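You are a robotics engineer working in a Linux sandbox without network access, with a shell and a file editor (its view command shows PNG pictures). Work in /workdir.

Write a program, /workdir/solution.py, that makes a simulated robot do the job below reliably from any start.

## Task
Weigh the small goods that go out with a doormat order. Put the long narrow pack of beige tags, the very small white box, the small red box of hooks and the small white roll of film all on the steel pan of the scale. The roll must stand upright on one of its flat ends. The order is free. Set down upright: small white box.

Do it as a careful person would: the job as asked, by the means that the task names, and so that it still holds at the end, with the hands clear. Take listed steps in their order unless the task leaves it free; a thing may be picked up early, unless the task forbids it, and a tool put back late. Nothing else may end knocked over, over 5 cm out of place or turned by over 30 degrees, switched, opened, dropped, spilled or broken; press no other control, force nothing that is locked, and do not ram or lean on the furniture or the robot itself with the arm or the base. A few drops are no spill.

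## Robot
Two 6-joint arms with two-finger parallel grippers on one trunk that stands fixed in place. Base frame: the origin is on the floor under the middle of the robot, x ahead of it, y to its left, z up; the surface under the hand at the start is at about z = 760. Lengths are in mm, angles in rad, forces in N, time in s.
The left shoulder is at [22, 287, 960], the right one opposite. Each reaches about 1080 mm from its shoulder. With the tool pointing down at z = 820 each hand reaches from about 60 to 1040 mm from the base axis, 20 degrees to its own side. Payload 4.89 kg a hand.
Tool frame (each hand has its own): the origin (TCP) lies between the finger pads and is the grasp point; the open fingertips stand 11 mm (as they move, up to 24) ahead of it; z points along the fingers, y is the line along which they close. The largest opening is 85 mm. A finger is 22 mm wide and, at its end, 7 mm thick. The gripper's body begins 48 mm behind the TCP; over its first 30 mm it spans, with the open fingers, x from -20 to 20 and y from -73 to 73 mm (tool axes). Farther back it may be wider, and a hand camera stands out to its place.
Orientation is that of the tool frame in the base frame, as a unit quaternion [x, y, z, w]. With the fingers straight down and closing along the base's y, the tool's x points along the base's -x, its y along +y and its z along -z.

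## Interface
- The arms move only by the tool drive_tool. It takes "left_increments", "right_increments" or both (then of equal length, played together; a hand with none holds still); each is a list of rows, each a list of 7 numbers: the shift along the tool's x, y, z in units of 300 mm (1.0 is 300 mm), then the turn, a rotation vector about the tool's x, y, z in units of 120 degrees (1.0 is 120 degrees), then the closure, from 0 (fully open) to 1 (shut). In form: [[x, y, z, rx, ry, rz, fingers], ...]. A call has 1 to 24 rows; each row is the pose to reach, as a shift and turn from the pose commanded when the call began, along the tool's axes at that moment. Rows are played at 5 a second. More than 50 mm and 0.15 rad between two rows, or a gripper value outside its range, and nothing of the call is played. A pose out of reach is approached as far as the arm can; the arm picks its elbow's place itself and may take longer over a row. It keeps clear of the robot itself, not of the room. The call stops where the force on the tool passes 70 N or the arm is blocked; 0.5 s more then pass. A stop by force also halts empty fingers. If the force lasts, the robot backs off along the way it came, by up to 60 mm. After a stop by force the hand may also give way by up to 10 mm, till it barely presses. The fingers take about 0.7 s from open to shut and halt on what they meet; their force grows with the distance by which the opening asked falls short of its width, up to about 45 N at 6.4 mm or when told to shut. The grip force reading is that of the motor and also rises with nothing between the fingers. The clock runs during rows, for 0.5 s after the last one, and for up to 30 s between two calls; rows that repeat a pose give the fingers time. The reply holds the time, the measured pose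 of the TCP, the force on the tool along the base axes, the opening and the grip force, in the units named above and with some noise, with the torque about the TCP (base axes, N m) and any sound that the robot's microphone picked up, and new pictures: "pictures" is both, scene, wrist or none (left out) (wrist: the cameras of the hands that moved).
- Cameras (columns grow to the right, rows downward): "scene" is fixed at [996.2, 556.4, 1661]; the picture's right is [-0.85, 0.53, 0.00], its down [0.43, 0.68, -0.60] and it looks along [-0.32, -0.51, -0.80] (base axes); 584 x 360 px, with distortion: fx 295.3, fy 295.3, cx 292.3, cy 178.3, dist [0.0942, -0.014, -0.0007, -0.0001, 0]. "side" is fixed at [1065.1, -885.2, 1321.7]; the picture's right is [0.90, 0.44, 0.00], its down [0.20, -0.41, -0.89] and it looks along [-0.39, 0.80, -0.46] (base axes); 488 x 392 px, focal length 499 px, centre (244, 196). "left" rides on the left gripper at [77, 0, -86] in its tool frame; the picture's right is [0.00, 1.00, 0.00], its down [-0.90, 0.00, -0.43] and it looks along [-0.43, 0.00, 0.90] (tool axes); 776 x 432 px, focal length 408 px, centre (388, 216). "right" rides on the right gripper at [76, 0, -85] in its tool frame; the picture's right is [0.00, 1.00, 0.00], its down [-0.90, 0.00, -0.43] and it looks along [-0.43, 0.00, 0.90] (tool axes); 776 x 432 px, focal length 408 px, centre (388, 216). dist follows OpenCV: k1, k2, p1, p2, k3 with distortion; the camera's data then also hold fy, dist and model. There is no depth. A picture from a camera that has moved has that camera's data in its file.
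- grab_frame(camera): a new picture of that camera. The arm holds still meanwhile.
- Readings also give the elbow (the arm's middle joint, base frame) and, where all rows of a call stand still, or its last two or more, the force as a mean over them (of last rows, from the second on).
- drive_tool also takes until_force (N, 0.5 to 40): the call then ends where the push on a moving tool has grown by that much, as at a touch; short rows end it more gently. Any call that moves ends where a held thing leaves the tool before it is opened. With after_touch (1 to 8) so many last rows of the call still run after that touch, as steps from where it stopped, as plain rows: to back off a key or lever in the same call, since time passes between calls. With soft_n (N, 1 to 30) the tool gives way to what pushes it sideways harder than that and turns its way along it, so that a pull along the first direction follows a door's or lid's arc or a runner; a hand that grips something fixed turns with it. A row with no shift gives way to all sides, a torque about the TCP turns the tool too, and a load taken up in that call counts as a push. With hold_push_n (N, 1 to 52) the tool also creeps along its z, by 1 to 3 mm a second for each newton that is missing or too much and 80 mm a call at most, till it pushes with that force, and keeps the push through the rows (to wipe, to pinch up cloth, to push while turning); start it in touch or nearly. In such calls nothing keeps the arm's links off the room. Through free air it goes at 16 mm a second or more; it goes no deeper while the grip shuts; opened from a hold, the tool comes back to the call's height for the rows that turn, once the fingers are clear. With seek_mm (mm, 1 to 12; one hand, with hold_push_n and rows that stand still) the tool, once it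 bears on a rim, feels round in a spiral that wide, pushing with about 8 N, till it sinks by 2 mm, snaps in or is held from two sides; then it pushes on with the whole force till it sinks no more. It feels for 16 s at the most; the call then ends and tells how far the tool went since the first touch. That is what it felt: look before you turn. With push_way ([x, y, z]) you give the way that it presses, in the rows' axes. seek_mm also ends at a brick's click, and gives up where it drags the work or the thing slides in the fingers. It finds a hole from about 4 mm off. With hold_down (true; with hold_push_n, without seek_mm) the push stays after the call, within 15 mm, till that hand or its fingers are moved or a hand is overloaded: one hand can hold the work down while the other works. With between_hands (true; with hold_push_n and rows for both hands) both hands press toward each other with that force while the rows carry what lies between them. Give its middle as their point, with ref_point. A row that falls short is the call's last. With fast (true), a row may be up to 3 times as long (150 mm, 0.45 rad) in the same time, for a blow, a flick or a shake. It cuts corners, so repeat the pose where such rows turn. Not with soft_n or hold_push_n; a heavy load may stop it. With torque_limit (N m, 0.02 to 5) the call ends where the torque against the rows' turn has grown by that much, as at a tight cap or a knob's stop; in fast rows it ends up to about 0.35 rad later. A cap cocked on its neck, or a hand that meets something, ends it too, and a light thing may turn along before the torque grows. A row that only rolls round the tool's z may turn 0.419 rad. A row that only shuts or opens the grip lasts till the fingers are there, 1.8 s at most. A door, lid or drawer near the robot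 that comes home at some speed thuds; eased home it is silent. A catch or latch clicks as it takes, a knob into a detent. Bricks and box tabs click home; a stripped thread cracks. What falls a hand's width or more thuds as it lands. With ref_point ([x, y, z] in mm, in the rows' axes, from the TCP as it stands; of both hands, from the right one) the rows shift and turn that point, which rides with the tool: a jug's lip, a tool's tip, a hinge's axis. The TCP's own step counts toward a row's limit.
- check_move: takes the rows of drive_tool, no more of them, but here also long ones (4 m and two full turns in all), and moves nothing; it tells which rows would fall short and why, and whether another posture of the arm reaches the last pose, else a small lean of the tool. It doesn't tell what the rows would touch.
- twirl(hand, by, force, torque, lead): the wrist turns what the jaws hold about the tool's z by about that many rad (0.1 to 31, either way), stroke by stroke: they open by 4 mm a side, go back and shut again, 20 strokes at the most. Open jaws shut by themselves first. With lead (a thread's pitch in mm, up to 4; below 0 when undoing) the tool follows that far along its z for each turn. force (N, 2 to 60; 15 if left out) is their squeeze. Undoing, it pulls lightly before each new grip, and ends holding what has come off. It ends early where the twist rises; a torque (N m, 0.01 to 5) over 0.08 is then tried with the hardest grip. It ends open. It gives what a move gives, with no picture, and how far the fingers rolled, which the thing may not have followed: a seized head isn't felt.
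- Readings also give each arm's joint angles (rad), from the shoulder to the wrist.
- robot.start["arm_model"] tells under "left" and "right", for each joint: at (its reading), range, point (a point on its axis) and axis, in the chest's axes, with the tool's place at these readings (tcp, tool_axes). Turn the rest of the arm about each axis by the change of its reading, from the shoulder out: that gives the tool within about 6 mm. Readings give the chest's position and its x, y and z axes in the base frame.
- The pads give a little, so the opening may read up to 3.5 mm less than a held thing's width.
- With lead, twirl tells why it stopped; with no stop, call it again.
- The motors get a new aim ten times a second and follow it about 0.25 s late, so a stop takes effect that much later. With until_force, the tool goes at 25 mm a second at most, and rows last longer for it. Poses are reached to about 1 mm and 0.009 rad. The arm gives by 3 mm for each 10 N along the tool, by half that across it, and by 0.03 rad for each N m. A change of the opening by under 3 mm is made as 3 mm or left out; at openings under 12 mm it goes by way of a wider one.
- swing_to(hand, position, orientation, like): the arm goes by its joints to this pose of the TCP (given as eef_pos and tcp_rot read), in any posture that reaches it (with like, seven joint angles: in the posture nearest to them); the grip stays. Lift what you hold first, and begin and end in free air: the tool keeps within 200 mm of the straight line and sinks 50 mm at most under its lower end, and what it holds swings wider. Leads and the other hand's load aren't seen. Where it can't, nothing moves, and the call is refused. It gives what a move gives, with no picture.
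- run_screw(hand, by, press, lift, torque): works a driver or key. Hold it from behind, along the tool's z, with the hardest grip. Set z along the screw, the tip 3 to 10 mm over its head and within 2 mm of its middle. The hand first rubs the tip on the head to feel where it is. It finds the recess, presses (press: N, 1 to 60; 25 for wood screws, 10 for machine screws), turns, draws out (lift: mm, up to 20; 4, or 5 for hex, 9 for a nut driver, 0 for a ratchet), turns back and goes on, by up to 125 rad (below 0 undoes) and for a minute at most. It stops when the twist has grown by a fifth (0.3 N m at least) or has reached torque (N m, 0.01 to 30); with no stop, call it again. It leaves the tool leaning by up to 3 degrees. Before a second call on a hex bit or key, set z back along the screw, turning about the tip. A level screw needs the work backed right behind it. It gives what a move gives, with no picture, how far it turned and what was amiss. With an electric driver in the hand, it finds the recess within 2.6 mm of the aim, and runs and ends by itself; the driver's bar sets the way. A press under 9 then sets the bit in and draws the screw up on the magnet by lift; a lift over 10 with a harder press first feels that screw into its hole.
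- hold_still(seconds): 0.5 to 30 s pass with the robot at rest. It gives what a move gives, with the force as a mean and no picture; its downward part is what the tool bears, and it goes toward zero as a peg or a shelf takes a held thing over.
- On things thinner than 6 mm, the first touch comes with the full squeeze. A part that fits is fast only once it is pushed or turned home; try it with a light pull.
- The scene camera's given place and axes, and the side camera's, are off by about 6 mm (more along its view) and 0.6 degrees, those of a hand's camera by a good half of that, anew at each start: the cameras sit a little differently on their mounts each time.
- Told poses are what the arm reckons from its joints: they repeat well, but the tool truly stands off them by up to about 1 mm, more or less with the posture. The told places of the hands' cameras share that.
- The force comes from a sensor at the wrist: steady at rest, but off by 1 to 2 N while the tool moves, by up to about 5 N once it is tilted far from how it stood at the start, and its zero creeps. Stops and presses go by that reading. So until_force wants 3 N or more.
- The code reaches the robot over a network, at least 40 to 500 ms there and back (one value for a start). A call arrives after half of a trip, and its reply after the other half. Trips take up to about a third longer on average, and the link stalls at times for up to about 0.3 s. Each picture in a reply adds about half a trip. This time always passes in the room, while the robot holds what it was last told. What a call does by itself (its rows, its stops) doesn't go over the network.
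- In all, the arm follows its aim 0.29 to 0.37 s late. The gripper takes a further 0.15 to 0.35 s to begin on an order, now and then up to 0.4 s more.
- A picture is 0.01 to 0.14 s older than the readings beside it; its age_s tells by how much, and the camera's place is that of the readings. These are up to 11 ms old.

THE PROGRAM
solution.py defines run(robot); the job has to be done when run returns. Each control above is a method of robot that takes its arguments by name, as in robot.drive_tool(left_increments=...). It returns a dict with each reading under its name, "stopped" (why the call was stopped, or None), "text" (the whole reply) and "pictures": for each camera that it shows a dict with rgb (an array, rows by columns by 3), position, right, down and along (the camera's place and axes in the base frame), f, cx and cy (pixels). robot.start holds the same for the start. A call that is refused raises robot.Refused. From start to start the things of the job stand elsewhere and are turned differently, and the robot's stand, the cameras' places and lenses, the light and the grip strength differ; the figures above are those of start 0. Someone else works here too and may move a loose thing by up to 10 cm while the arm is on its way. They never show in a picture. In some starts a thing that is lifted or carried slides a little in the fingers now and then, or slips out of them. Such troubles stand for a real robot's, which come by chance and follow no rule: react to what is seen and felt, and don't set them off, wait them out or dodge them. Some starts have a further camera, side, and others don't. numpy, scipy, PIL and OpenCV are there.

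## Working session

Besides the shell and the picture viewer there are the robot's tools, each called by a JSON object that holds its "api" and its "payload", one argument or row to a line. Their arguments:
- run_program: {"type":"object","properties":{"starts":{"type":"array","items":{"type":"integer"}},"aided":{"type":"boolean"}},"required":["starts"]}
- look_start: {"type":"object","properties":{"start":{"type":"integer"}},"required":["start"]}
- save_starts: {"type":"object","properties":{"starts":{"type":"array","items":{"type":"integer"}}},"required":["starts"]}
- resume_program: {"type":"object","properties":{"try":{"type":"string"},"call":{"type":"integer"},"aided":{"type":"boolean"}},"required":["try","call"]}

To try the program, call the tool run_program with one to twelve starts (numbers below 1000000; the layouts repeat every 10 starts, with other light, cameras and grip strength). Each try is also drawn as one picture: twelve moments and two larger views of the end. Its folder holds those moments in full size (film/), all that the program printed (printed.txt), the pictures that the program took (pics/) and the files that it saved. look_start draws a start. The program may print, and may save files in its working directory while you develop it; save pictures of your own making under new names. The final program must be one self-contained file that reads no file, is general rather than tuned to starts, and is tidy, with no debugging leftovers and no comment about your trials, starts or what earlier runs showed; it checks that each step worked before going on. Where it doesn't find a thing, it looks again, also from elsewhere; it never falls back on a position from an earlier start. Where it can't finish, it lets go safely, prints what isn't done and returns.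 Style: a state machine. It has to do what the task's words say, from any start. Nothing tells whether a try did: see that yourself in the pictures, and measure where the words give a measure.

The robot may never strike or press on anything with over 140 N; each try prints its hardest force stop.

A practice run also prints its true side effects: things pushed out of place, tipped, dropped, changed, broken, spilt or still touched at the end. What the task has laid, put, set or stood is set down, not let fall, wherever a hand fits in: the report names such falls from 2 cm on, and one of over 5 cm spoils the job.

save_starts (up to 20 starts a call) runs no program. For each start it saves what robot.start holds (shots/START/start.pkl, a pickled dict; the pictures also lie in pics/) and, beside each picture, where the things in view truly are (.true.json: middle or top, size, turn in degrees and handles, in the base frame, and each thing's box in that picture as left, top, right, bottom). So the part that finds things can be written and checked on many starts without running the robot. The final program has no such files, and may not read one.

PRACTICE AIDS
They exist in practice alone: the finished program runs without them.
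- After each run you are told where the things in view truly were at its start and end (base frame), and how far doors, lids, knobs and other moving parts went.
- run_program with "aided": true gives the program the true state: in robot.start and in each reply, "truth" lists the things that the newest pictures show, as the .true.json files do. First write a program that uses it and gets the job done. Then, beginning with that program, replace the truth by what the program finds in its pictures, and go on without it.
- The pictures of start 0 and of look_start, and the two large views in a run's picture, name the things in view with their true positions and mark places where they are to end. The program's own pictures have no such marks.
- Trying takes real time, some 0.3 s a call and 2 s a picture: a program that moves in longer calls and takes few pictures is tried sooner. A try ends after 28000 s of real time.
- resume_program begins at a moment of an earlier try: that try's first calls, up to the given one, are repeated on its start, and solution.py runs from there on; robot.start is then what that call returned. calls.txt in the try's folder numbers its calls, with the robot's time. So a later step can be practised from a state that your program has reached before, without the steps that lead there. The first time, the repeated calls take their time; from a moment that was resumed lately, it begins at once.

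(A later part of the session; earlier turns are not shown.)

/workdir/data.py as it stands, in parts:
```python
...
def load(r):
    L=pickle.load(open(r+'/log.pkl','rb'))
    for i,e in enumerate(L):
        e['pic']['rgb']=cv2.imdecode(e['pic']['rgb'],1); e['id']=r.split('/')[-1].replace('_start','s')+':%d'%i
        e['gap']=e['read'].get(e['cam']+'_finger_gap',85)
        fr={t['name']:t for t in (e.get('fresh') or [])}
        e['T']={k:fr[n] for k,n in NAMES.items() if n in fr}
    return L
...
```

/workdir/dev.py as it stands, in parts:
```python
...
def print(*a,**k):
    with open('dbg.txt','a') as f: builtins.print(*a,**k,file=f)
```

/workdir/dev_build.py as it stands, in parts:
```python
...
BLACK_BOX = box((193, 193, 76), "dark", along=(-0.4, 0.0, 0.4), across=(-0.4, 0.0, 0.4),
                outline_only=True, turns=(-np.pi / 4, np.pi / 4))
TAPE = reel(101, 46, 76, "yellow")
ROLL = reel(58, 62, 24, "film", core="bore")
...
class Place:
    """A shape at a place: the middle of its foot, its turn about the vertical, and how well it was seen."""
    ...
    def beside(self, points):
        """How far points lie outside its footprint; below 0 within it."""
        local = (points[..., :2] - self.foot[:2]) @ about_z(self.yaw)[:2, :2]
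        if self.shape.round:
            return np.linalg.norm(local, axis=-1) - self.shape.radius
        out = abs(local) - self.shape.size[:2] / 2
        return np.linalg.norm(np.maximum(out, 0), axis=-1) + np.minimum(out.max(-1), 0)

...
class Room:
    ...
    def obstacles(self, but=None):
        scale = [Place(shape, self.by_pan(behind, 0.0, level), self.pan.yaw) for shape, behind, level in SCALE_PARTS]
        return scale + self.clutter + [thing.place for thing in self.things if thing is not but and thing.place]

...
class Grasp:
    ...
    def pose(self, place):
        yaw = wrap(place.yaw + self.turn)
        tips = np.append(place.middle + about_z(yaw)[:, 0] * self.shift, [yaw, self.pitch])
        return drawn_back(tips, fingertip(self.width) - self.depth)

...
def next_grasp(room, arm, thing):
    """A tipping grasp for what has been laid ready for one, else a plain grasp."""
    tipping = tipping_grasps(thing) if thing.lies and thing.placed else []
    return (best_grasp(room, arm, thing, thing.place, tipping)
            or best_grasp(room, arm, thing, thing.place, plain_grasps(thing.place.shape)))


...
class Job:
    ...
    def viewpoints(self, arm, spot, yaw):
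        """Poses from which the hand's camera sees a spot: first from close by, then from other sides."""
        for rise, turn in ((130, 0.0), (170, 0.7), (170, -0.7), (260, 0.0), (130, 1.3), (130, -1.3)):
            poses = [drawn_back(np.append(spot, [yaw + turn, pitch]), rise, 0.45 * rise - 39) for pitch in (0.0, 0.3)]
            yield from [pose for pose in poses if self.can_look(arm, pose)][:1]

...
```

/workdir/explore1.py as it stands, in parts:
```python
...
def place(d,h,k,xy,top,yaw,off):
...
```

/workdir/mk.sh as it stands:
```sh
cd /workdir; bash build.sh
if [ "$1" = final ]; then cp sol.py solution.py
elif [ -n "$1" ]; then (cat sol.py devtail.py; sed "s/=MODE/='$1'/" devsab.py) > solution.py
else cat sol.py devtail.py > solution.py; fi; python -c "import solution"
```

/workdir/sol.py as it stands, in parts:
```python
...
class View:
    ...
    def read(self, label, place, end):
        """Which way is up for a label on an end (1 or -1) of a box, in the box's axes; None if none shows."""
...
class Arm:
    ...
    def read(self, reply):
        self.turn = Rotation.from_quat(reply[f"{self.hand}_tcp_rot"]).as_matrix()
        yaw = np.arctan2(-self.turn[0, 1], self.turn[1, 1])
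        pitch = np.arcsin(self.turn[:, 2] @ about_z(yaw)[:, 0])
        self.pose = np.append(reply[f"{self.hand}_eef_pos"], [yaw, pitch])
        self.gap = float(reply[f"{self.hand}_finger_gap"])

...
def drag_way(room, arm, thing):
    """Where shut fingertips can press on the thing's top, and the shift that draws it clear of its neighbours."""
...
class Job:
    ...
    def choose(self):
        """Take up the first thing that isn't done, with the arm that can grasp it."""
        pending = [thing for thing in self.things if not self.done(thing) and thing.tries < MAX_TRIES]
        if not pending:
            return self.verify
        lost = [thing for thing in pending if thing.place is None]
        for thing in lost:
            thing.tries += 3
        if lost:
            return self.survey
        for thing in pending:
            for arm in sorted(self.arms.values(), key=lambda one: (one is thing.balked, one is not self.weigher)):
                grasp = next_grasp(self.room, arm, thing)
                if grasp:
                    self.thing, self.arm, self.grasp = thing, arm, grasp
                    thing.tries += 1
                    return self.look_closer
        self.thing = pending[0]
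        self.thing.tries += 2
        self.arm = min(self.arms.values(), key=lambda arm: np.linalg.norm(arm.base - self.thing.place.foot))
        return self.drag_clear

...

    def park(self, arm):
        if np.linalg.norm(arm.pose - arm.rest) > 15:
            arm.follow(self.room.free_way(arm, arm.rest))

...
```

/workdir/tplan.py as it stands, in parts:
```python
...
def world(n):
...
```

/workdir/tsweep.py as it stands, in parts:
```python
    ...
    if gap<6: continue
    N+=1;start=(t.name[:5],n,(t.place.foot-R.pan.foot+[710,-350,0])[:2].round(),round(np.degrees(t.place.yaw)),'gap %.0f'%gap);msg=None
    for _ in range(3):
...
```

```bash
cd /workdir; ls src; cat build.sh; cat devtail.py; cat tplan.py | head -60; cat devsab.py
```

```text
00_head.py
10_shapes.py
20_vision.py
30_hand.py
40_arm.py
50_room.py
60_plan.py
70_job.py
cd /workdir; cat src/*.py > sol.py


# ======== development wrapper (not part of the final program)
import pickle as _pk, time as _t, traceback as _tb
def _say(*a):
    with open('dbg.txt','a') as f: print(*a,file=f)
class _Spy:
    def __init__(s,r): s.r=r; s.start=r.start; s.Refused=r.Refused; s.log=[]; s.truth={}; s.clock=0; s.state='start'; s.n=0; s.last=dict(r.start)
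    def note(s,rep):
        s.n+=1; s.last.update(rep); s.clock=s.last['clock']
        for t in (rep.get('truth') or []): s.truth[t['name']]=t
    def drive_tool(s,**k):
        try: rep=s.r.drive_tool(**k)
        except s.r.Refused as e: _say('   REFUSED',e); raise
        s.note(rep); h='left' if 'left_increments' in k else 'right'
        if rep['stopped']: _say('   stop#%d'%s.n,rep['stopped'][:90],np.round(rep[h+'_eef_pos']),rep[h+'_finger_gap'],rep[h+'_force'])
        return rep
    def grab_frame(s,camera):
        rep=s.r.grab_frame(camera=camera); s.note(rep)
        pic=dict(rep['pictures'][camera]); pic['rgb']=cv2.imencode('.png',pic['rgb'])[1]
        s.log.append(dict(tag=s.state,cam=camera,pic=pic,truth=dict(s.truth),fresh=rep.get('truth'),read={k:v for k,v in s.last.items() if k.startswith(('left','right','clock'))}))
        return rep
_N={'red':'red box of hooks','small':'small white box','roll':'white film roll','pack':'pack of kraft tags'}
def _pl(p): return 'None' if p is None else '%s %s y%.0f s%.2f'%('x'.join('%d'%v for v in p.shape.size),np.round(p.foot).astype(int),np.degrees(wrap(p.yaw,np.pi)),p.score)
def _wrap(name):
    f=getattr(Job,name)
    def g(self):
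        spy=self.robot; t0=_t.process_time(); spy.state=name+' '+(self.thing.name if self.thing else '')
        try: nxt=f(self)
        except (Slipped,Stuck) as e: _say('%6.1f #%d p%d %s RAISED %r'%(spy.clock,spy.n,len(spy.log),name,e)); raise
        th=self.thing; x=''
        if name=='survey':
            x='\n    '.join(['pan '+_pl(self.room.pan)]+[_pl(c) for c in self.room.clutter]+[t.name+' '+_pl(t.place) for t in self.things]+[str([a.offset.round(1) for a in self.arms.values()])])
        elif name=='read_label': x='upside %s'%(th.upside,)
        elif th and name in('fit_grasp','approach','check'):
            T=spy.truth.get(_N[th.name.split()[0]]); x=th.name.split()[0]+' '+_pl(th.place)
            if T and th.place: x+=' err %s tilt %s'%(np.round(th.place.middle-T['centre']).astype(int),T['tilt'])
            if name=='fit_grasp' and self.grasp and th.place: G=self.grasp; x+=' | %s yaw %.0f p %.2f w %d sh %.0f op %d%s'%(self.arm.hand,np.degrees(G.pose(th.place)[3]),G.pitch,G.width,G.shift,G.opening,' TIP' if G.tipped else '')
        elif name=='pick_up': x='gap %.1f'%self.arm.gap
        elif name=='carry': x='to '+_pl(self.goal)
        if name not in('choose_goals',) and not (name=='choose' and nxt.__name__=='look_closer') and not (name=='look_closer' and nxt.__name__=='fit_grasp'):
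            _say('%6.1f #%d p%d %s>%s (%.0fs) %s'%(spy.clock,spy.n,len(spy.log),name,nxt.__name__ if nxt else None,_t.process_time()-t0,x))
        return nxt
    g.__name__=name; setattr(Job,name,g)
for _n in 'find_scale calibrate survey choose drag_clear look_closer read_label fit_grasp approach pick_up tip_up choose_goals make_room carry set_down let_go lost_hold check back_off verify finish'.split(): _wrap(_n)
def run(robot):
    spy=_Spy(robot)
    try: Job(spy).run()
    except Exception: _say(_tb.format_exc()); raise
    finally: _pk.dump(spy.log,open('log.pkl','wb'))
from tp import *
import pickle
class Rb:
    Refused=KeyError
    def __init__(s,n): s.start=pickle.load(open(f'shots/{n}/start.pkl','rb'))
def world(n):
    T={}
    for f in glob.glob(f'shots/{n}/pics/*.true.json'):
        for t in json.load(open(f))['things']: T[t['name']]=t
    e={'T':{k:T[v] for k,v in NAMES.items() if v in T}}
    J=Job(Rb(n));R=J.room
    f,y=truth(e,'pan');R.pan=Place(PAN,f,wrap(y,np.pi));R.bare[:]=True;R.unseen=0.
    d=R.pan.foot-[710,-350,855]
    for f,y,s in(((697,267),-.052,BLACK_BOX),((518,229),0,TAPE),((536,334),0,TAPE)): R.clutter.append(Place(s,np.append(f,760)+d,y))
    g=R.grid-d;R.bare=(g[:,0]<785)&~((abs(g[:,0]-705)<45)&(abs(g[:,1]-15)<60))&(g[:,1]<400)
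    for t,k in zip(J.things,('red','white','roll','tags')):
        f,y=truth(e,k);f[2]=760;t.place=Place(t.shapes[0],f,0 if k=='roll' else y)
    return J
if __name__=='__main__':
  for n in map(int,sys.argv[1:]):
    J=world(n);R=J.room;print('layout',n,R.pan.foot)
    for t in J.things:
        for _ in range(2):
            t0=time.time()
            for arm in J.arms.values():
                g=next_grasp(R,arm,t)
                if g: break
            if not g: print('  NO GRASP',t.name);break
            arm.pose=g.pose(t.place);arm.gap=g.width;J.arm=arm;J.thing=t;J.grasp=g;t1=time.time()
            J.choose_goals();goal=next(J.goals);t2=time.time()
            load=(t.place.points-arm.pose[:3])@tool(arm.pose)
            way=R.low_way(arm,g.pose(goal),t,load,g.lift)
            d=way[:,2]-arm.pose[2]
            print('  %-5s %s at %s yaw %4.0f p %.2f w %d sh %3.0f op %d free %.0f -> %s yaw %.0f len %.0f lift %s (%.1f %.1f %.1f)'%(t.name[:5],arm.hand[0],t.place.foot[:2].round(),np.degrees(arm.pose[3]),g.pitch,g.width,g.shift,g.opening,R.clearance(arm,g.way_in(t.place),g.opening,760,t),goal.foot.round(),np.degrees(way[-1,3]),np.linalg.norm(np.diff(way[:,:2],axis=0),axis=1).sum(),d[np.linspace(0,len(d)-1,8).astype(int)].round().astype(int),t1-t0,t2-t1,time.time()-t2))
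            t.place=goal;t.placed=True
            if J.done(t): break

# ======== practice-only: lay things on their side / let them go on the way
import random as _rnd
_MODE=MODE
_plan={}
def _setup(job):
    r=_rnd.Random(int(abs(sum(job.robot.start['left_eef_pos'])*1000+job.robot.start['pictures']['left']['rgb'].sum())))
    job._r=r
    for t in job.things:
        k=t.name.split()[0]
        if _MODE=='lay': _plan[k]={'small':[r.choice(['lay','layL'])],'roll':[]}.get(k,[])
        elif _MODE=='roll': _plan[k]={'roll':[None,'edge']}.get(k,[])
        elif _MODE=='near': _plan[k]={'small':['near'],'pack':[None,'near']}.get(k,[])
        else: _plan[k]=[r.choice(['drop','drop','edge']) for _ in range(2)] if k in('red','small') else ['drop',None,r.choice(['drop','edge'])]
    _say('PLAN',_plan)
_lc=Job.fit_grasp
def _fit_grasp(self):
    if not _plan: _setup(self)
    nxt=_lc(self); k=self.thing.name.split()[0]
    if _plan[k] and _plan[k][0] in('lay','layL') and nxt.__name__=='approach':
        want=_plan[k][0]=='layL'; th=self.thing
        gs=[(replace(g,tipped=replace(g,pitch=-1.0)),c) for g,c in plain_grasps(th.place.shape) if g.lengthwise==want and g.pitch==0 and g.shift==0]
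        def ok(g):
            P=np.vstack([g.way_in(th.place),g.way_up(th.place)]); P=np.vstack([P,drawn_back(P[-1],80)])
            return self.arm.reaches(P[:-1]) and self.room.clearance(self.arm,P,g.opening,th.place.foot[2],th)>3
        g=next((g for g,c in sorted(gs,key=lambda p:p[1]+abs(wrap(th.place.yaw+p[0].turn))) if ok(g)),None)
        if g: self.grasp=replace(g,tipped=None)
        else: _say('no way to lay'); _plan[k].insert(0,'relay')
    return nxt
_fit_grasp.__name__='fit_grasp';Job.fit_grasp=_fit_grasp
_ca=Job.carry
def _carry(self):
    k=self.thing.name.split()[0]; what=_plan[k].pop(0) if _plan[k] else None
    arm,grasp,place=self.arm,self.grasp,self.thing.place
    if what in('lay','layL'):
        w=replace(grasp,tipped=replace(grasp,pitch=-1.0)).way_up(place)
        arm.follow(w,20); arm.follow([raised(w[-1],-30)],2,until_force=4); arm.follow([raised(arm.pose,4)],2)
        _say('SAB',what,k); arm.set_gap(grasp.opening); raise Slipped
    if what=='near':
        pl=Place(grasp.shape,self.room.by_pan(-40,300,760),self._r.choice([.8,-.8])*(k=='small')-grasp.turn)
        pl.foot[1]-=pl.points[:,1].min()-(self.room.pan.foot[1]+160+self._r.uniform(3,9))
        P=grasp.pose(pl); h=next(h for h in range(0,150,5) if self.room.clearance(arm,raised(P,h),grasp.width+10,760,self.thing)>5)
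        arm.follow([raised(arm.pose,140),raised(P,140),raised(P,h)],20); _say('SAB near',k,h)
        arm.set_gap(grasp.width+10); raise Slipped
    if what=='relay':
        self.goals=iter([Place(grasp.shape,self.room.by_pan(-190,350,TABLE_Z),self._r.uniform(-.5,.5)+(np.pi/2 if _plan[k][0]=='layL' else 0))]); what=None
    if what:
        held=grasp.pose(place); load=(place.points-held[:3])@tool(held)
        for goal in self.goals:
            way=self.room.low_way(arm,grasp.pose(goal),self.thing,load,grasp.lift)
            if way is None: continue
            n=self._r.randrange(3,len(way))
            if what=='edge': n=int(np.argmin(abs(self.room.pan.beside(way[:,:3])-self._r.uniform(-15,15))))+1
            arm.follow(way[:n],20); _say('SAB',what,k,arm.pose.round(1),'beside pan %.0f'%self.room.pan.beside(arm.pose[:3]))
            arm.set_gap(min(grasp.width+10,85)); raise Slipped
    return _ca(self)
_carry.__name__='carry';Job.carry=_carry
```

```bash
cd /workdir; cat > tfar.py <<'E'
from tplan import *
J=world(8);R=J.room
print(R.pan.foot)
# shift the world to that of the traced try
d=np.array([661,-452,855])-R.pan.foot
R.pan.foot=R.pan.foot+d
R.clutter=[Place(BLACK_BOX,np.array([647.,170,760]),np.radians(-3)),Place(TAPE,np.array([467.,130,760]),0),Place(TAPE,np.array([483.,235,760]),0)]
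red,wh,roll,tags=J.things
red.place=Place(red.shapes[0],np.array([610.,-562,865]),0);wh.place=Place(wh.shapes[0],np.array([683.,-501,865]),0)
tags.place=Place(tags.shapes[0],np.array([841.,271,760]),np.radians(-2))
class Rb2(Rb):
    def __init__(s): s.start=pickle.load(open('shots/8/start.pkl','rb'))
for xy in ((831,219),(828,218),(827,217),(833,219),(831,215),(835,222)):
    roll.place=Place(ROLL,np.array([*xy,760.]),0)
    for arm in J.arms.values():
        g=next_grasp(R,arm,roll)
        if g: print(xy,arm.hand,'yaw %.0f pitch %.2f'%(np.degrees(g.pose(roll.place)[3]),g.pitch),'views',len(list(J.viewpoints(arm,roll.place.top,g.pose(roll.place)[3]))))
        else: print(xy,arm.hand,None)
E
cat tp.py | head -20; python tfar.py; grep -l "look_closer>choose (0s)" runs/*/dbg.txt
```

```text
import sys,time,re,os
os.system('bash build.sh')
from data import *
import sol
from sol import *
cv2.setNumThreads(1)
SH={'red':SHAPES['red'][0],'white':SHAPES['white'][0],'roll':ROLL,'tags':SHAPES['tags'][0],'pan':PAN,'crate':BLACK_BOX,'tape':TAPE}
CAL={}
def hp(e):
    h=e['cam'];return np.array(e['read'][h+'_eef_pos']),Rotation.from_quat(e['read'][h+'_tcp_rot']).as_matrix()
def view(e):
    p,R=hp(e);key=(e['id'].split(':')[0],e['cam'])
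    if key not in CAL:
        if e['id'].startswith('sh'): CAL[key]=(np.zeros(3),colour_cast(e['pic']),0)
        else:
            P=[x for x in load('runs/'+key[0].replace('s','_start')) if x['cam']==e['cam'] and x['gap']>84.5]
            P=[x for x in P if x['tag'].startswith('calib')] or [x for x in P if x['tag'].startswith('survey')]+[x for x in P if x['tag'].startswith('left')][:1]
            CAL[key]=(camera_offset([x['pic'] for x in P],*hp(P[-1]),P[-1]['gap']),colour_cast(P[-1]['pic']),len(P))
    o,cast,_=CAL[key]
    return View(e['pic'],e['pic']['position']+R@o,cast,[c@R.T+p for c in finger_parts(e['gap'])])
[ 660. -450.  855.]
(831, 219) right yaw -105 pitch -0.75 views 0
(831, 219) left yaw 0 pitch 0.00 views 6
(828, 218) right None
(828, 218) left yaw 0 pitch 0.00 views 6
(827, 217) right None
(827, 217) left yaw 0 pitch 0.00 views 6
(833, 219) right yaw -105 pitch -0.75 views 0
(833, 219) left yaw 0 pitch 0.00 views 6
(831, 215) right yaw -105 pitch -0.75 views 0
(831, 215) left yaw 0 pitch 0.00 views 6
(835, 222) right yaw -105 pitch -0.75 views 0
(835, 222) left yaw 0 pitch 0.00 views 6
runs/025_start228/dbg.txt
```

```bash
cd /workdir; grep -h "fit_grasp>approach" runs/02*/dbg.txt runs/01[5-9]*/dbg.txt 2>/dev/null | sed 's/.*approach ([0-9]*s) //' | awk '{n=$1; for(i=1;i<=NF;i++) if($i=="|"){arm=$(i+1); p=$(i+5)}; c[n" "arm" p="p]++} END{for(k in c) print k, c[k]}' | sort; cat > tfar2.py <<'E'
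from tplan import *
rng=np.random.default_rng(0)
from collections import Counter
C=Counter()
for n in range(10):
    J=world(n);R=J.room
    for t in J.things:
        p0=t.place
        for k in range(int(sys.argv[1])):
            r=100*np.sqrt(rng.random())*(k>0);a=rng.uniform(0,2*np.pi)
            t.place=replace(p0,foot=p0.foot+[r*np.cos(a),r*np.sin(a),0],yaw=p0.yaw+(0 if p0.shape.round or not k else rng.uniform(-.5,.5)))
            if min(o.beside(t.place.points).min() for o in R.obstacles(t))<8: continue
            out=[]
            for arm in J.arms.values():
                g=next_grasp(R,arm,t)
                if g:
                    v=len(list(J.viewpoints(arm,t.place.top,g.pose(t.place)[3])))
                    out.append((arm.hand[0],round(g.pitch,2),min(v,2)))
                    if v>=2 and g.pitch==0: break
            C[(t.name[:4],*out)]+=1
        t.place=p0
for k in sorted(C,key=str): print(k,C[k])
E
time python tfar2.py 12
```

```text
pack left p=0.00 49
pack right p=0.00 71
pack right p=0.25 1
red right p=-0.25 4
red right p=0.00 59
red right p=0.25 1
roll left p=0.00 52
roll right p=-0.96 1
roll right p=0.00 61
roll right p=0.25 12
roll right p=0.61 1
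roll right p=0.65 1
small right p=-0.25 1
small right p=-0.50 1
small right p=-0.75 2
small right p=0.00 62
small right p=0.25 6
small right p=0.50 4
small right p=0.65 2
('pack', ('l', np.float64(0.0), 2)) 44
('pack', ('l', np.float64(0.25), 2)) 8
('pack',) 3
('red ', ('r', np.float64(-0.25), 2), ('l', np.float64(-0.25), 2)) 2
('red ', ('r', np.float64(-0.25), 2), ('l', np.float64(0.0), 2)) 1
('red ', ('r', np.float64(0.0), 2)) 87
('red ', ('r', np.float64(0.25), 2), ('l', np.float64(0.25), 2)) 2
('red ', ('r', np.float64(0.5), 2), ('l', np.float64(0.5), 2)) 1
('roll', ('l', np.float64(0.0), 2)) 46
('roll', ('l', np.float64(0.25), 2)) 10
('roll', ('l', np.float64(0.5), 2)) 1
('roll', ('r', np.float64(-0.75), 0), ('l', np.float64(0.0), 2)) 1
('roll', ('r', np.float64(-0.95), 1), ('l', np.float64(0.0), 2)) 1
('roll', ('r', np.float64(0.25), 2), ('l', np.float64(0.0), 2)) 2
('roll', ('r', np.float64(0.5), 2), ('l', np.float64(0.0), 2)) 1
('roll', ('r', np.float64(0.65), 1), ('l', np.float64(0.0), 2)) 1
('roll', ('r', np.float64(0.65), 2), ('l', np.float64(0.0), 2)) 5
('smal', ('r', np.float64(-0.25), 2), ('l', np.float64(-0.25), 2)) 2
('smal', ('r', np.float64(0.0), 2)) 97
('smal', ('r', np.float64(0.25), 2), ('l', np.float64(0.0), 2)) 1
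('smal', ('r', np.float64(0.25), 2), ('l', np.float64(0.25), 2)) 4
('smal', ('r', np.float64(0.5), 2), ('l', np.float64(0.0), 2)) 1
('smal', ('r', np.float64(0.5), 2), ('l', np.float64(0.5), 2)) 1
real	1m26.364s
user	1m24.050s
sys	0m0.222s
```

```bash
cd /workdir; cp sol.py final_v2.py; python - <<'E'
p='src/70_job.py';s=open(p).read()
old='''        for thing in pending:
            for arm in sorted(self.arms.values(), key=lambda one: (one is thing.balked, one is not self.weigher)):
                grasp = next_grasp(self.room, arm, thing)
                if grasp:
                    self.thing, self.arm, self.grasp = thing, arm, grasp
                    thing.tries += 1
                    return self.look_closer
'''
new='''        for thing in pending:
            grasps = {arm: next_grasp(self.room, arm, thing) for arm in self.arms.values()}
            able = [arm for arm in grasps if grasps[arm]]
            if able:
                self.arm = min(able, key=lambda arm: self.drawbacks(arm, thing, grasps[arm]))
                self.thing, self.grasp = thing, grasps[self.arm]
                thing.tries += 1
                return self.look_closer
'''
assert old in s; s=s.replace(old,new)
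old='''    def park(self, arm):
'''
new='''    def drawbacks(self, arm, thing, grasp):
        """What speaks against an arm for a grasp, the worst first; it has to see the thing before it takes it."""
        looks = len(list(self.viewpoints(arm, thing.place.top, grasp.pose(thing.place)[3])))
        return looks == 0, arm is thing.balked, looks == 1, arm is not self.weigher

    def park(self, arm):
'''
assert old in s; s=s.replace(old,new)
open(p,'w').write(s)
E
cat > tfar3.py <<'E'
from tplan import *
rng=np.random.default_rng(0)
from collections import Counter
C=Counter();T=[]
for n in range(10):
    J=world(n);R=J.room
    for t in J.things:
        p0=t.place
        for k in range(int(sys.argv[1])):
            r=100*np.sqrt(rng.random())*(k>0);a=rng.uniform(0,2*np.pi)
            t.place=replace(p0,foot=p0.foot+[r*np.cos(a),r*np.sin(a),0],yaw=p0.yaw+(0 if p0.shape.round or not k else rng.uniform(-.5,.5)))
            if min(o.beside(t.place.points).min() for o in R.obstacles(t))<8: continue
            for o in J.things: o.tries=0 if o is t else 99
            t0=time.process_time();st=J.choose();T.append(time.process_time()-t0)
            if st.__name__=='look_closer':
                v=len(list(J.viewpoints(J.arm,t.place.top,J.grasp.pose(t.place)[3])))
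                C[(t.name[:4],J.arm.hand,float(round(J.grasp.pitch,2)),min(v,2))]+=1
            else:
                print(n,t.name,st.__name__,t.place.foot.round(),np.degrees(t.place.yaw).round(),'moved',(t.place.foot-p0.foot).round(),'gap %.0f'%min(o.beside(t.place.points).min() for o in R.obstacles(t)),'views',len(list(J.viewpoints(J.arm,t.place.top,0.))),'drag',drag_way(R,J.arm,t))
        t.place=p0
for k in sorted(C,key=str): print(k,C[k])
print('time',np.mean(T),np.max(T))
E
time python tfar3.py 12; python - <<'E'
import json,glob
for n in range(10):
    T={}
    for f in glob.glob(f'/workdir/shots/{n}/pics/*.true.json'):
        for t in json.load(open(f))['things']: T[t['name']]=t
    print(n,[(k[:9],[round(x) for x in T[k]['centre'][:2]]) for k in T if any(w in k for w in('tags','roll','white box','hooks'))])
E
```

```text
2 pack of tags drag_clear [892. 317. 760.] -3.0 moved [0. 0. 0.] gap 11 views 6 drag (array([894.4       , 321.15692194, 800.0129379 ,  -1.6231562 ,
         0.        ]), array([30.        , 51.96152423,  0.        ]))
4 pack of tags drag_clear [892. 317. 760.] -3.0 moved [0. 0. 0.] gap 11 views 6 drag (array([894.4       , 321.15692194, 800.0129379 ,  -1.6231562 ,
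         0.        ]), array([30.        , 51.96152423,  0.        ]))
9 pack of tags drag_clear [892. 267. 760.] -3.0 moved [0. 0. 0.] gap 11 views 6 drag (array([894.4       , 271.15692194, 800.0129379 ,  -1.6231562 ,
         0.        ]), array([30.        , 51.96152423,  0.        ]))
('pack', 'left', 0.0, 2) 44
('pack', 'left', 0.25, 2) 8
('red ', 'right', -0.25, 2) 3
('red ', 'right', 0.0, 2) 87
('red ', 'right', 0.25, 2) 2
('red ', 'right', 0.5, 2) 1
('roll', 'left', 0.0, 2) 49
('roll', 'left', 0.25, 2) 10
('roll', 'left', 0.5, 2) 1
('roll', 'right', 0.25, 2) 2
('roll', 'right', 0.5, 2) 1
('roll', 'right', 0.65, 2) 5
('smal', 'right', -0.25, 2) 2
('smal', 'right', 0.0, 2) 97
('smal', 'right', 0.25, 2) 5
('smal', 'right', 0.5, 2) 2
time 0.2827903248944102 2.488395496999999
0 [('white fil', [878, 315]), ('pack of k', [892, 367]), ('small whi', [755, 38]), ('red box o', [507, -125])]
1 [('white fil', [892, 198]), ('pack of k', [892, 268]), ('small whi', [756, -28]), ('red box o', [589, -213])]
2 [('white fil', [878, 265]), ('pack of k', [892, 317]), ('small whi', [703, -176]), ('red box o', [577, -175])]
3 [('white fil', [828, 315]), ('pack of k', [842, 367]), ('small whi', [475, 55]), ('red box o', [509, -119])]
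4 [('white fil', [878, 265]), ('pack of k', [892, 317]), ('small whi', [697, -123]), ('red box o', [482, -153])]
5 [('white fil', [836, 254]), ('pack of k', [842, 318]), ('small whi', [594, -54]), ('red box o', [445, -111])]
6 [('white fil', [778, 315]), ('pack of k', [792, 367]), ('small whi', [637, -58]), ('red box o', [469, -109])]
7 [('white fil', [828, 265]), ('pack of k', [842, 317]), ('small whi', [540, -25]), ('red box o', [718, -151])]
8 [('white fil', [828, 215]), ('pack of k', [842, 268]), ('small whi', [445, 42]), ('red box o', [496, -145])]
9 [('white fil', [878, 215]), ('pack of k', [892, 267]), ('small whi', [662, -248]), ('red box o', [598, -147])]
real	1m56.458s
user	1m55.381s
sys	0m0.161s
```

```bash
cd /workdir; bash mk.sh final; md5sum solution.py sol.py; diff final_v2.py solution.py; awk 'length>120' solution.py; python -m pyflakes solution.py 2>/dev/null; grep -n -i "truth\|open(\|pickle\|debug\|trial\|start [0-9]" solution.py; free -m
```

```text
a3bc9d012c9dd0e828816c54bf962261  solution.py
a3bc9d012c9dd0e828816c54bf962261  sol.py
1111,1116c1111,1117
<             for arm in sorted(self.arms.values(), key=lambda one: (one is thing.balked, one is not self.weigher)):
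<                 grasp = next_grasp(self.room, arm, thing)
<                 if grasp:
<                     self.thing, self.arm, self.grasp = thing, arm, grasp
<                     thing.tries += 1
<                     return self.look_closer
---
>             grasps = {arm: next_grasp(self.room, arm, thing) for arm in self.arms.values()}
>             able = [arm for arm in grasps if grasps[arm]]
>             if able:
>                 self.arm = min(able, key=lambda arm: self.drawbacks(arm, thing, grasps[arm]))
>                 self.thing, self.grasp = thing, grasps[self.arm]
>                 thing.tries += 1
>                 return self.look_closer
1325a1327,1331
> 
>     def drawbacks(self, arm, thing, grasp):
>         """What speaks against an arm for a grasp, the worst first; it has to see the thing before it takes it."""
>         looks = len(list(self.viewpoints(arm, thing.place.top, grasp.pose(thing.place)[3])))
>         return looks == 0, arm is thing.balked, looks == 1, arm is not self.weigher
               total        used        free      shared  buff/cache   available
Mem:            3984         387        3503          13         322        3597
Swap:              0           0           0
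```

{"api": "run_program", "payload": {
  "starts": [300,301,302,303,304,305,306,307,308,309]
}}

```text
start 300: the program ran to its end; ended at 353 s after 133 calls; force stops 0; side effects: none; picture: runs/026_start300/film.png
truly, at the start (base frame, mm): white film roll middle [878.0, 315.0, 792.0], turned -90.0 degrees; parcel scale pan top [710.0, -350.0, 865.0], turned -90.0 degrees; pack of kraft tags middle [892.0, 367.0, 769.0], turned -93.0 degrees; small white box middle [755.0, 38.0, 773.0], turned 24.0 degrees; red box of hooks middle [507.0, -125.0, 772.0], turned -105.0 degrees; parcel scale tare button middle [546.0, -410.0, 824.0], slid to -0.0 (shut 0.0, open 2.0); black divider board middle [672.0, 297.0, 835.0], turned -112.0 degrees; parcel scale middle [690.0, -350.0, 970.0], turned -90.0 degrees; amber parcel tape middle [518.0, 229.0, 782.0], turned -90.0 degrees; yellow parcel tape middle [536.0, 334.0, 784.0], turned -90.0 degrees; mat grip pack middle [661.0, 246.0, 776.0], turned -93.0 degrees; mat grip pack middle [663.0, 201.0, 776.0], turned -93.0 degrees; mat grip pack middle [671.0, 290.0, 776.0], turned -93.0 degrees; black grip box middle [697.0, 267.0, 797.0], turned -93.0 degrees; mat grip pack middle [669.0, 245.0, 768.0], turned -93.0 degrees; mat grip pack middle [667.0, 290.0, 768.0], turned -93.0 degrees
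truly, at the end (base frame, mm): white film roll middle [670.0, -344.0, 896.0], turned -89.0 degrees; parcel scale pan top [710.0, -350.0, 865.0], turned -90.0 degrees; pack of kraft tags middle [710.0, -244.0, 873.0], turned -89.0 degrees; small white box middle [731.0, -403.0, 878.0], turned 91.0 degrees; red box of hooks middle [662.0, -465.0, 877.0], turned -179.0 degrees; parcel scale tare button middle [546.0, -410.0, 824.0], slid to -0.0 (shut 0.0, open 2.0); yellow parcel tape middle [536.0, 334.0, 784.0], turned -90.0 degrees
truly, parts that move: parcel scale tare button slides from 0 (shut) to 2 (open) mm: -0 at the start, -0 to -0 on the way, -0 at the end; stapler arm turns from 0 (shut) to 9 (open) degrees: -0 at the start, -0 to -0 on the way, -0 at the end
All four things are on the pan.

start 301: the program ran to its end; ended at 382 s after 135 calls; force stops 0; side effects: none; picture: runs/026_start301/film.png
truly, at the start (base frame, mm): white film roll middle [892.0, 198.0, 792.0], turned -176.0 degrees; parcel scale pan top [710.0, -450.0, 865.0], turned -90.0 degrees; pack of kraft tags middle [892.0, 267.0, 769.0], turned -93.0 degrees; small white box middle [756.0, -28.0, 773.0], turned -27.0 degrees; red box of hooks middle [589.0, -213.0, 772.0], turned 135.0 degrees; black divider board middle [672.0, 197.0, 835.0], turned -112.0 degrees; amber parcel tape middle [518.0, 129.0, 782.0], turned -90.0 degrees; yellow parcel tape middle [536.0, 234.0, 784.0], turned -90.0 degrees; mat grip pack middle [661.0, 146.0, 776.0], turned -93.0 degrees; mat grip pack middle [671.0, 190.0, 776.0], turned -93.0 degrees; mat grip pack middle [663.0, 101.0, 776.0], turned -93.0 degrees; black grip box middle [697.0, 167.0, 797.0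], turned -93.0 degrees; mat grip pack middle [669.0, 145.0, 768.0], turned -93.0 degrees; mat grip pack middle [670.0, 234.0, 776.0], turned -93.0 degrees; mat grip pack middle [659.0, 101.0, 768.0], turned -93.0 degrees; parcel scale tare button middle [546.0, -510.0, 824.0], slid to -0.0 (shut 0.0, open 2.0)
truly, at the end (base frame, mm): white film roll middle [667.0, -442.0, 896.0], turned -177.0 degrees; parcel scale pan top [710.0, -450.0, 865.0], turned -90.0 degrees; pack of kraft tags middle [708.0, -341.0, 873.0], turned -89.0 degrees; small white box middle [729.0, -501.0, 878.0], turned -90.0 degrees; red box of hooks middle [659.0, -561.0, 877.0], turned -179.0 degrees; parcel scale tare button middle [546.0, -510.0, 824.0], slid to -0.0 (shut 0.0, open 2.0)
truly, parts that move: parcel scale tare button slides from 0 (shut) to 2 (open) mm: -0 at the start, -0 to -0 on the way, -0 at the end; stapler arm turns from 0 (shut) to 9 (open) degrees: -0 at the start, -0 to -0 on the way, -0 at the end
All four things are on the pan.

start 302: the program ran to its end; ended at 365 s after 141 calls; force stops 0; side effects: none; picture: runs/026_start302/film.png
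truly, at the start (base frame, mm): white film roll middle [878.0, 265.0, 792.0], turned -90.0 degrees; parcel scale pan top [710.0, -400.0, 865.0], turned -90.0 degrees; pack of kraft tags middle [892.0, 317.0, 769.0], turned -93.0 degrees; small white box middle [703.0, -176.0, 773.0], turned 20.0 degrees; red box of hooks middle [577.0, -175.0, 772.0], turned 168.0 degrees; parcel scale middle [690.0, -400.0, 970.0], turned -90.0 degrees; parcel scale tare button middle [546.0, -460.0, 824.0], slid to -0.0 (shut 0.0, open 2.0); black divider board middle [672.0, 247.0, 835.0], turned -112.0 degrees; amber parcel tape middle [518.0, 179.0, 782.0], turned -90.0 degrees; mat grip pack middle [663.0, 151.0, 776.0], turned -93.0 degrees; mat grip pack middle [661.0, 196.0, 776.0], turned -93.0 degrees; yellow parcel tape middle [536.0, 284.0, 784.0], turned -90.0 degrees; mat grip pack middle [669.0, 195.0, 768.0], turned -93.0 degrees; black grip box middle [697.0, 217.0, 797.0], turned -93.0 degrees; mat grip pack middle [671.0, 240.0, 776.0], turned -93.0 degrees; mat grip pack middle [667.0, 240.0, 768.0], turned -93.0 degrees
truly, at the end (base frame, mm): white film roll middle [671.0, -395.0, 896.0], turned -97.0 degrees; parcel scale pan top [710.0, -400.0, 865.0], turned -90.0 degrees; pack of kraft tags middle [711.0, -295.0, 873.0], turned -91.0 degrees; small white box middle [730.0, -456.0, 878.0], turned 90.0 degrees; red box of hooks middle [649.0, -506.0, 877.0], turned 89.0 degrees; parcel scale tare button middle [546.0, -460.0, 824.0], slid to -0.0 (shut 0.0, open 2.0)
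truly, parts that move: parcel scale tare button slides from 0 (shut) to 2 (open) mm: -0 at the start, -0 to -0 on the way, -0 at the end; stapler arm turns from 0 (shut) to 9 (open) degrees: -0 at the start, -0 to -0 on the way, -0 at the end
All four things are on the pan.

start 303: the program ran to its end; ended at 400 s after 135 calls; force stops 0; side effects: none; picture: runs/026_start303/film.png
truly, at the start (base frame, mm): white film roll middle [828.0, 315.0, 792.0], turned -90.0 degrees; parcel scale pan top [660.0, -350.0, 865.0], turned -90.0 degrees; pack of kraft tags middle [842.0, 367.0, 769.0], turned -93.0 degrees; small white box middle [475.0, 55.0, 773.0], turned -89.0 degrees; red box of hooks middle [509.0, -119.0, 772.0], turned 90.0 degrees; black divider board middle [622.0, 297.0, 835.0], turned -112.0 degrees; parcel scale middle [640.0, -350.0, 970.0], turned -90.0 degrees; black grip box middle [647.0, 267.0, 797.0], turned -93.0 degrees; mat grip pack middle [613.0, 201.0, 776.0], turned -93.0 degrees; mat grip pack middle [611.0, 246.0, 776.0], turned -93.0 degrees; mat grip pack middle [621.0, 290.0, 776.0], turned -93.0 degrees; mat grip pack middle [609.0, 201.0, 768.0], turned -93.0 degrees; mat grip pack middle [619.0, 245.0, 768.0], turned -93.0 degrees; orange crayon marker middle [709.0, 256.0, 774.0], turned 177.0 degrees; mat grip pack middle [617.0, 290.0, 768.0], turned -93.0 degrees; mat grip pack middle [620.0, 334.0, 776.0], turned -93.0 degrees
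truly, at the end (base frame, mm): white film roll middle [619.0, -341.0, 896.0], turned -89.0 degrees; parcel scale pan top [660.0, -350.0, 865.0], turned -90.0 degrees; pack of kraft tags middle [658.0, -240.0, 873.0], turned -89.0 degrees; small white box middle [679.0, -400.0, 878.0], turned -89.0 degrees; red box of hooks middle [612.0, -462.0, 877.0], turned 1.0 degrees; parcel scale tare button middle [496.0, -410.0, 824.0], slid to -0.0 (shut 0.0, open 2.0); yellow parcel tape middle [486.0, 334.0, 784.0], turned -90.0 degrees; white ballpoint pen middle [533.0, 391.0, 766.0], turned -93.0 degrees
truly, parts that move: parcel scale tare button slides from 0 (shut) to 2 (open) mm: -0 at the start, -0 to -0 on the way, -0 at the end; stapler arm turns from 0 (shut) to 9 (open) degrees: -0 at the start, -0 to -0 on the way, -0 at the end
All four things are on the pan.

start 304: the program ran to its end; ended at 507 s after 197 calls; force stops 0; side effects: none; picture: runs/026_start304/film.png
truly, at the start (base frame, mm): white film roll middle [878.0, 265.0, 792.0], turned -90.0 degrees; parcel scale pan top [710.0, -400.0, 865.0], turned -90.0 degrees; pack of kraft tags middle [892.0, 318.0, 769.0], turned -92.0 degrees; small white box middle [697.0, -123.0, 773.0], turned 55.0 degrees; red box of hooks middle [482.0, -153.0, 772.0], turned -29.0 degrees; parcel scale tare button middle [546.0, -460.0, 824.0], slid to -0.0 (shut 0.0, open 2.0); parcel scale middle [690.0, -400.0, 970.0], turned -90.0 degrees; amber parcel tape middle [518.0, 179.0, 782.0], turned -90.0 degrees; black divider board middle [672.0, 247.0, 835.0], turned -111.0 degrees; yellow parcel tape middle [536.0, 284.0, 784.0], turned -90.0 degrees; mat grip pack middle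 [663.0, 151.0, 776.0], turned -93.0 degrees; mat grip pack middle [661.0, 196.0, 776.0], turned -93.0 degrees; mat grip pack middle [669.0, 195.0, 768.0], turned -93.0 degrees; mat grip pack middle [671.0, 240.0, 776.0], turned -93.0 degrees; black grip box middle [697.0, 217.0, 797.0], turned -93.0 degrees
truly, at the end (base frame, mm): white film roll middle [670.0, -391.0, 896.0], turned -96.0 degrees; parcel scale pan top [710.0, -400.0, 865.0], turned -90.0 degrees; pack of kraft tags middle [709.0, -291.0, 873.0], turned -89.0 degrees; small white box middle [729.0, -451.0, 878.0], turned -90.0 degrees; red box of hooks middle [660.0, -511.0, 877.0], turned 0.0 degrees; parcel scale tare button middle [546.0, -460.0, 824.0], slid to -0.0 (shut 0.0, open 2.0)
truly, parts that move: parcel scale tare button slides from 0 (shut) to 2 (open) mm: -0 at the start, -0 to -0 on the way, -0 at the end; top drawer unit drawer slides from 0 (shut) to 455 (open) mm: 0 at the start, 0 to 0 on the way, 0 at the end; stapler arm turns from 0 (shut) to 9 (open) degrees: -0 at the start, -0 to -0 on the way, -0 at the end
All four things are on the pan.

start 305: the program ran to its end; ended at 404 s after 137 calls; force stops 0; side effects: none; picture: runs/026_start305/film.png
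truly, at the start (base frame, mm): white film roll middle [836.0, 254.0, 792.0], turned -98.0 degrees; parcel scale pan top [660.0, -400.0, 865.0], turned -90.0 degrees; pack of kraft tags middle [842.0, 317.0, 769.0], turned -93.0 degrees; small white box middle [594.0, -54.0, 773.0], turned 123.0 degrees; red box of hooks middle [445.0, -111.0, 772.0], turned 127.0 degrees; parcel scale middle [640.0, -400.0, 970.0], turned -90.0 degrees; black divider board middle [622.0, 247.0, 835.0], turned -112.0 degrees; amber parcel tape middle [468.0, 179.0, 782.0], turned -90.0 degrees; mat grip pack middle [611.0, 196.0, 776.0], turned -93.0 degrees; yellow parcel tape middle [486.0, 284.0, 784.0], turned -90.0 degrees; mat grip pack middle [613.0, 151.0, 776.0], turned -93.0 degrees; black grip box middle [647.0, 217.0, 797.0], turned -93.0 degrees; mat grip pack middle [621.0, 240.0, 776.0], turned -93.0 degrees; mat grip pack middle [619.0, 195.0, 768.0], turned -93.0 degrees; mat grip pack middle [617.0, 240.0, 768.0], turned -93.0 degrees; mat grip pack middle [620.0, 284.0, 776.0], turned -93.0 degrees
truly, at the end (base frame, mm): white film roll middle [617.0, -388.0, 896.0], turned -99.0 degrees; parcel scale pan top [660.0, -400.0, 865.0], turned -90.0 degrees; pack of kraft tags middle [660.0, -289.0, 873.0], turned -91.0 degrees; small white box middle [676.0, -449.0, 878.0], turned 89.0 degrees; red box of hooks middle [606.0, -508.0, 877.0], turned 179.0 degrees; parcel scale tare button middle [496.0, -460.0, 824.0], slid to -0.0 (shut 0.0, open 2.0); parcel scale middle [640.0, -400.0, 970.0], turned -90.0 degrees
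truly, parts that move: parcel scale tare button slides from 0 (shut) to 2 (open) mm: -0 at the start, -0 to -0 on the way, -0 at the end; stapler arm turns from 0 (shut) to 9 (open) degrees: -0 at the start, -0 to -0 on the way, -0 at the end
All four things are on the pan.

start 306: the program ran to its end; ended at 355 s after 133 calls; force stops 0; side effects: none; picture: runs/026_start306/film.png
truly, at the start (base frame, mm): white film roll middle [778.0, 315.0, 792.0], turned -90.0 degrees; parcel scale pan top [610.0, -350.0, 865.0], turned -90.0 degrees; pack of kraft tags middle [792.0, 368.0, 769.0], turned -92.0 degrees; small white box middle [637.0, -58.0, 773.0], turned -49.0 degrees; red box of hooks middle [469.0, -109.0, 772.0], turned -29.0 degrees; parcel scale middle [590.0, -350.0, 970.0], turned -90.0 degrees; parcel scale tare button middle [446.0, -410.0, 824.0], slid to -0.0 (shut 0.0, open 2.0); black divider board middle [572.0, 297.0, 835.0], turned -111.0 degrees; mat grip pack middle [563.0, 201.0, 776.0], turned -93.0 degrees; black grip box middle [597.0, 267.0, 797.0], turned -93.0 degrees; mat grip pack middle [561.0, 246.0, 776.0], turned -93.0 degrees; mat grip pack middle [559.0, 201.0, 768.0], turned -93.0 degrees; mat grip pack middle [569.0, 245.0, 768.0], turned -93.0 degrees; orange crayon marker middle [659.0, 256.0, 774.0], turned 177.0 degrees; mat grip pack middle [571.0, 290.0, 776.0], turned -93.0 degrees; mat grip pack middle [567.0, 290.0, 768.0], turned -93.0 degrees
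truly, at the end (base frame, mm): white film roll middle [570.0, -343.0, 896.0], turned -89.0 degrees; parcel scale pan top [610.0, -350.0, 865.0], turned -90.0 degrees; pack of kraft tags middle [609.0, -242.0, 873.0], turned -89.0 degrees; small white box middle [627.0, -402.0, 878.0], turned -89.0 degrees; red box of hooks middle [561.0, -463.0, 877.0], turned 0.0 degrees; parcel scale tare button middle [446.0, -410.0, 824.0], slid to -0.0 (shut 0.0, open 2.0); parcel scale middle [590.0, -350.0, 970.0], turned -90.0 degrees; yellow parcel tape middle [436.0, 334.0, 784.0], turned -90.0 degrees; black divider board middle [572.0, 297.0, 835.0], turned -111.0 degrees; white ballpoint pen middle [482.0, 391.0, 766.0], turned -93.0 degrees
truly, parts that move: parcel scale tare button slides from 0 (shut) to 2 (open) mm: -0 at the start, -0 to -0 on the way, -0 at the end; stapler arm turns from 0 (shut) to 9 (open) degrees: -0 at the start, -0 to -0 on the way, -0 at the end
All four things are on the pan.

start 307: the program ran to its end; ended at 392 s after 147 calls; force stops 0; side effects: none; picture: runs/026_start307/film.png
truly, at the start (base frame, mm): white film roll middle [828.0, 265.0, 792.0], turned -90.0 degrees; parcel scale pan top [660.0, -400.0, 865.0], turned -90.0 degrees; pack of kraft tags middle [842.0, 317.0, 769.0], turned -93.0 degrees; small white box middle [540.0, -25.0, 773.0], turned -43.0 degrees; red box of hooks middle [718.0, -151.0, 772.0], turned 62.0 degrees; parcel scale middle [640.0, -400.0, 970.0], turned -90.0 degrees; black divider board middle [622.0, 247.0, 835.0], turned -112.0 degrees; amber parcel tape middle [468.0, 179.0, 782.0], turned -90.0 degrees; yellow parcel tape middle [486.0, 284.0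, 784.0], turned -90.0 degrees; mat grip pack middle [611.0, 196.0, 776.0], turned -93.0 degrees; mat grip pack middle [613.0, 151.0, 776.0], turned -93.0 degrees; black grip box middle [647.0, 217.0, 797.0], turned -93.0 degrees; mat grip pack middle [621.0, 240.0, 776.0], turned -93.0 degrees; mat grip pack middle [619.0, 195.0, 768.0], turned -93.0 degrees; mat grip pack middle [617.0, 240.0, 768.0], turned -93.0 degrees; mat grip pack middle [620.0, 284.0, 776.0], turned -93.0 degrees
truly, at the end (base frame, mm): white film roll middle [620.0, -392.0, 896.0], turned -93.0 degrees; parcel scale pan top [660.0, -400.0, 865.0], turned -90.0 degrees; pack of kraft tags middle [659.0, -292.0, 873.0], turned -90.0 degrees; small white box middle [679.0, -452.0, 878.0], turned -90.0 degrees; red box of hooks middle [607.0, -512.0, 877.0], turned -180.0 degrees; parcel scale tare button middle [496.0, -460.0, 824.0], slid to -0.0 (shut 0.0, open 2.0); parcel scale middle [640.0, -400.0, 970.0], turned -90.0 degrees
truly, parts that move: parcel scale tare button slides from 0 (shut) to 2 (open) mm: -0 at the start, -0 to -0 on the way, -0 at the end; top drawer unit drawer slides from 0 (shut) to 455 (open) mm: 0 at the start, 0 to 0 on the way, 0 at the end; stapler arm turns from 0 (shut) to 9 (open) degrees: -0 at the start, -0 to -0 on the way, -0 at the end
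All four things are on the pan.

start 308: the program ran to its end; ended at 384 s after 133 calls; force stops 0; side effects: none; picture: runs/026_start308/film.png
truly, at the start (base frame, mm): white film roll middle [828.0, 215.0, 792.0], turned -90.0 degrees; parcel scale pan top [660.0, -450.0, 865.0], turned -90.0 degrees; pack of kraft tags middle [842.0, 267.0, 769.0], turned -93.0 degrees; small white box middle [445.0, 42.0, 773.0], turned 70.0 degrees; red box of hooks middle [496.0, -145.0, 772.0], turned 174.0 degrees; parcel scale middle [640.0, -450.0, 970.0], turned -90.0 degrees; black divider board middle [622.0, 197.0, 835.0], turned -112.0 degrees; amber parcel tape middle [468.0, 129.0, 782.0], turned -90.0 degrees; mat grip pack middle [611.0, 146.0, 776.0], turned -93.0 degrees; mat grip pack middle [613.0, 101.0, 776.0], turned -93.0 degrees; black grip box middle [647.0, 167.0, 797.0], turned -93.0 degrees; yellow parcel tape middle [486.0, 234.0, 784.0], turned -90.0 degrees; mat grip pack middle [621.0, 190.0, 776.0], turned -93.0 degrees; mat grip pack middle [609.0, 101.0, 768.0], turned -93.0 degrees; mat grip pack middle [619.0, 145.0, 768.0], turned -93.0 degrees; mat grip pack middle [617.0, 190.0, 768.0], turned -93.0 degrees
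truly, at the end (base frame, mm): white film roll middle [618.0, -441.0, 896.0], turned -90.0 degrees; parcel scale pan top [660.0, -450.0, 865.0], turned -90.0 degrees; pack of kraft tags middle [660.0, -340.0, 873.0], turned -90.0 degrees; small white box middle [678.0, -501.0, 878.0], turned 0.0 degrees; red box of hooks middle [608.0, -561.0, 877.0], turned 180.0 degrees; parcel scale tare button middle [496.0, -510.0, 824.0], slid to -0.0 (shut 0.0, open 2.0); parcel scale middle [640.0, -450.0, 970.0], turned -90.0 degrees
truly, parts that move: parcel scale tare button slides from 0 (shut) to 2 (open) mm: -0 at the start, -0 to -0 on the way, -0 at the end; top drawer unit drawer slides from 0 (shut) to 455 (open) mm: 0 at the start, 0 to 0 on the way, 0 at the end; stapler arm turns from 0 (shut) to 9 (open) degrees: -0 at the start, -0 to -0 on the way, -0 at the end
All four things are on the pan.

start 309: the program ran to its end; ended at 378 s after 142 calls; force stops 0; side effects: none; picture: runs/026_start309/film.png
truly, at the start (base frame, mm): white film roll middle [878.0, 215.0, 792.0], turned -90.0 degrees; parcel scale pan top [710.0, -450.0, 865.0], turned -90.0 degrees; pack of kraft tags middle [892.0, 267.0, 769.0], turned -93.0 degrees; small white box middle [662.0, -248.0, 773.0], turned 35.0 degrees; red box of hooks middle [598.0, -147.0, 772.0], turned 157.0 degrees; black divider board middle [672.0, 197.0, 835.0], turned -112.0 degrees; black grip box middle [697.0, 167.0, 797.0], turned -93.0 degrees; mat grip pack middle [661.0, 146.0, 776.0], turned -93.0 degrees; mat grip pack middle [671.0, 190.0, 776.0], turned -93.0 degrees; mat grip pack middle [663.0, 101.0, 776.0], turned -93.0 degrees; mat grip pack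 middle [669.0, 145.0, 768.0], turned -93.0 degrees; mat grip pack middle [667.0, 190.0, 768.0], turned -93.0 degrees; parcel scale tare button middle [546.0, -510.0, 824.0], slid to -0.0 (shut 0.0, open 2.0); mat grip pack middle [670.0, 234.0, 776.0], turned -93.0 degrees; mat grip pack middle [659.0, 101.0, 768.0], turned -93.0 degrees; parcel scale middle [690.0, -450.0, 970.0], turned -90.0 degrees
truly, at the end (base frame, mm): white film roll middle [668.0, -440.0, 896.0], turned -105.0 degrees; parcel scale pan top [710.0, -450.0, 865.0], turned -90.0 degrees; pack of kraft tags middle [709.0, -341.0, 873.0], turned -91.0 degrees; small white box middle [726.0, -501.0, 878.0], turned 90.0 degrees; red box of hooks middle [657.0, -561.0, 877.0], turned 180.0 degrees; parcel scale tare button middle [546.0, -510.0, 824.0], slid to -0.0 (shut 0.0, open 2.0)
truly, parts that move: parcel scale tare button slides from 0 (shut) to 2 (open) mm: -0 at the start, -0 to -0 on the way, -0 at the end; stapler arm turns from 0 (shut) to 9 (open) degrees: -0 at the start, -0 to -0 on the way, -0 at the end
All four things are on the pan.
```

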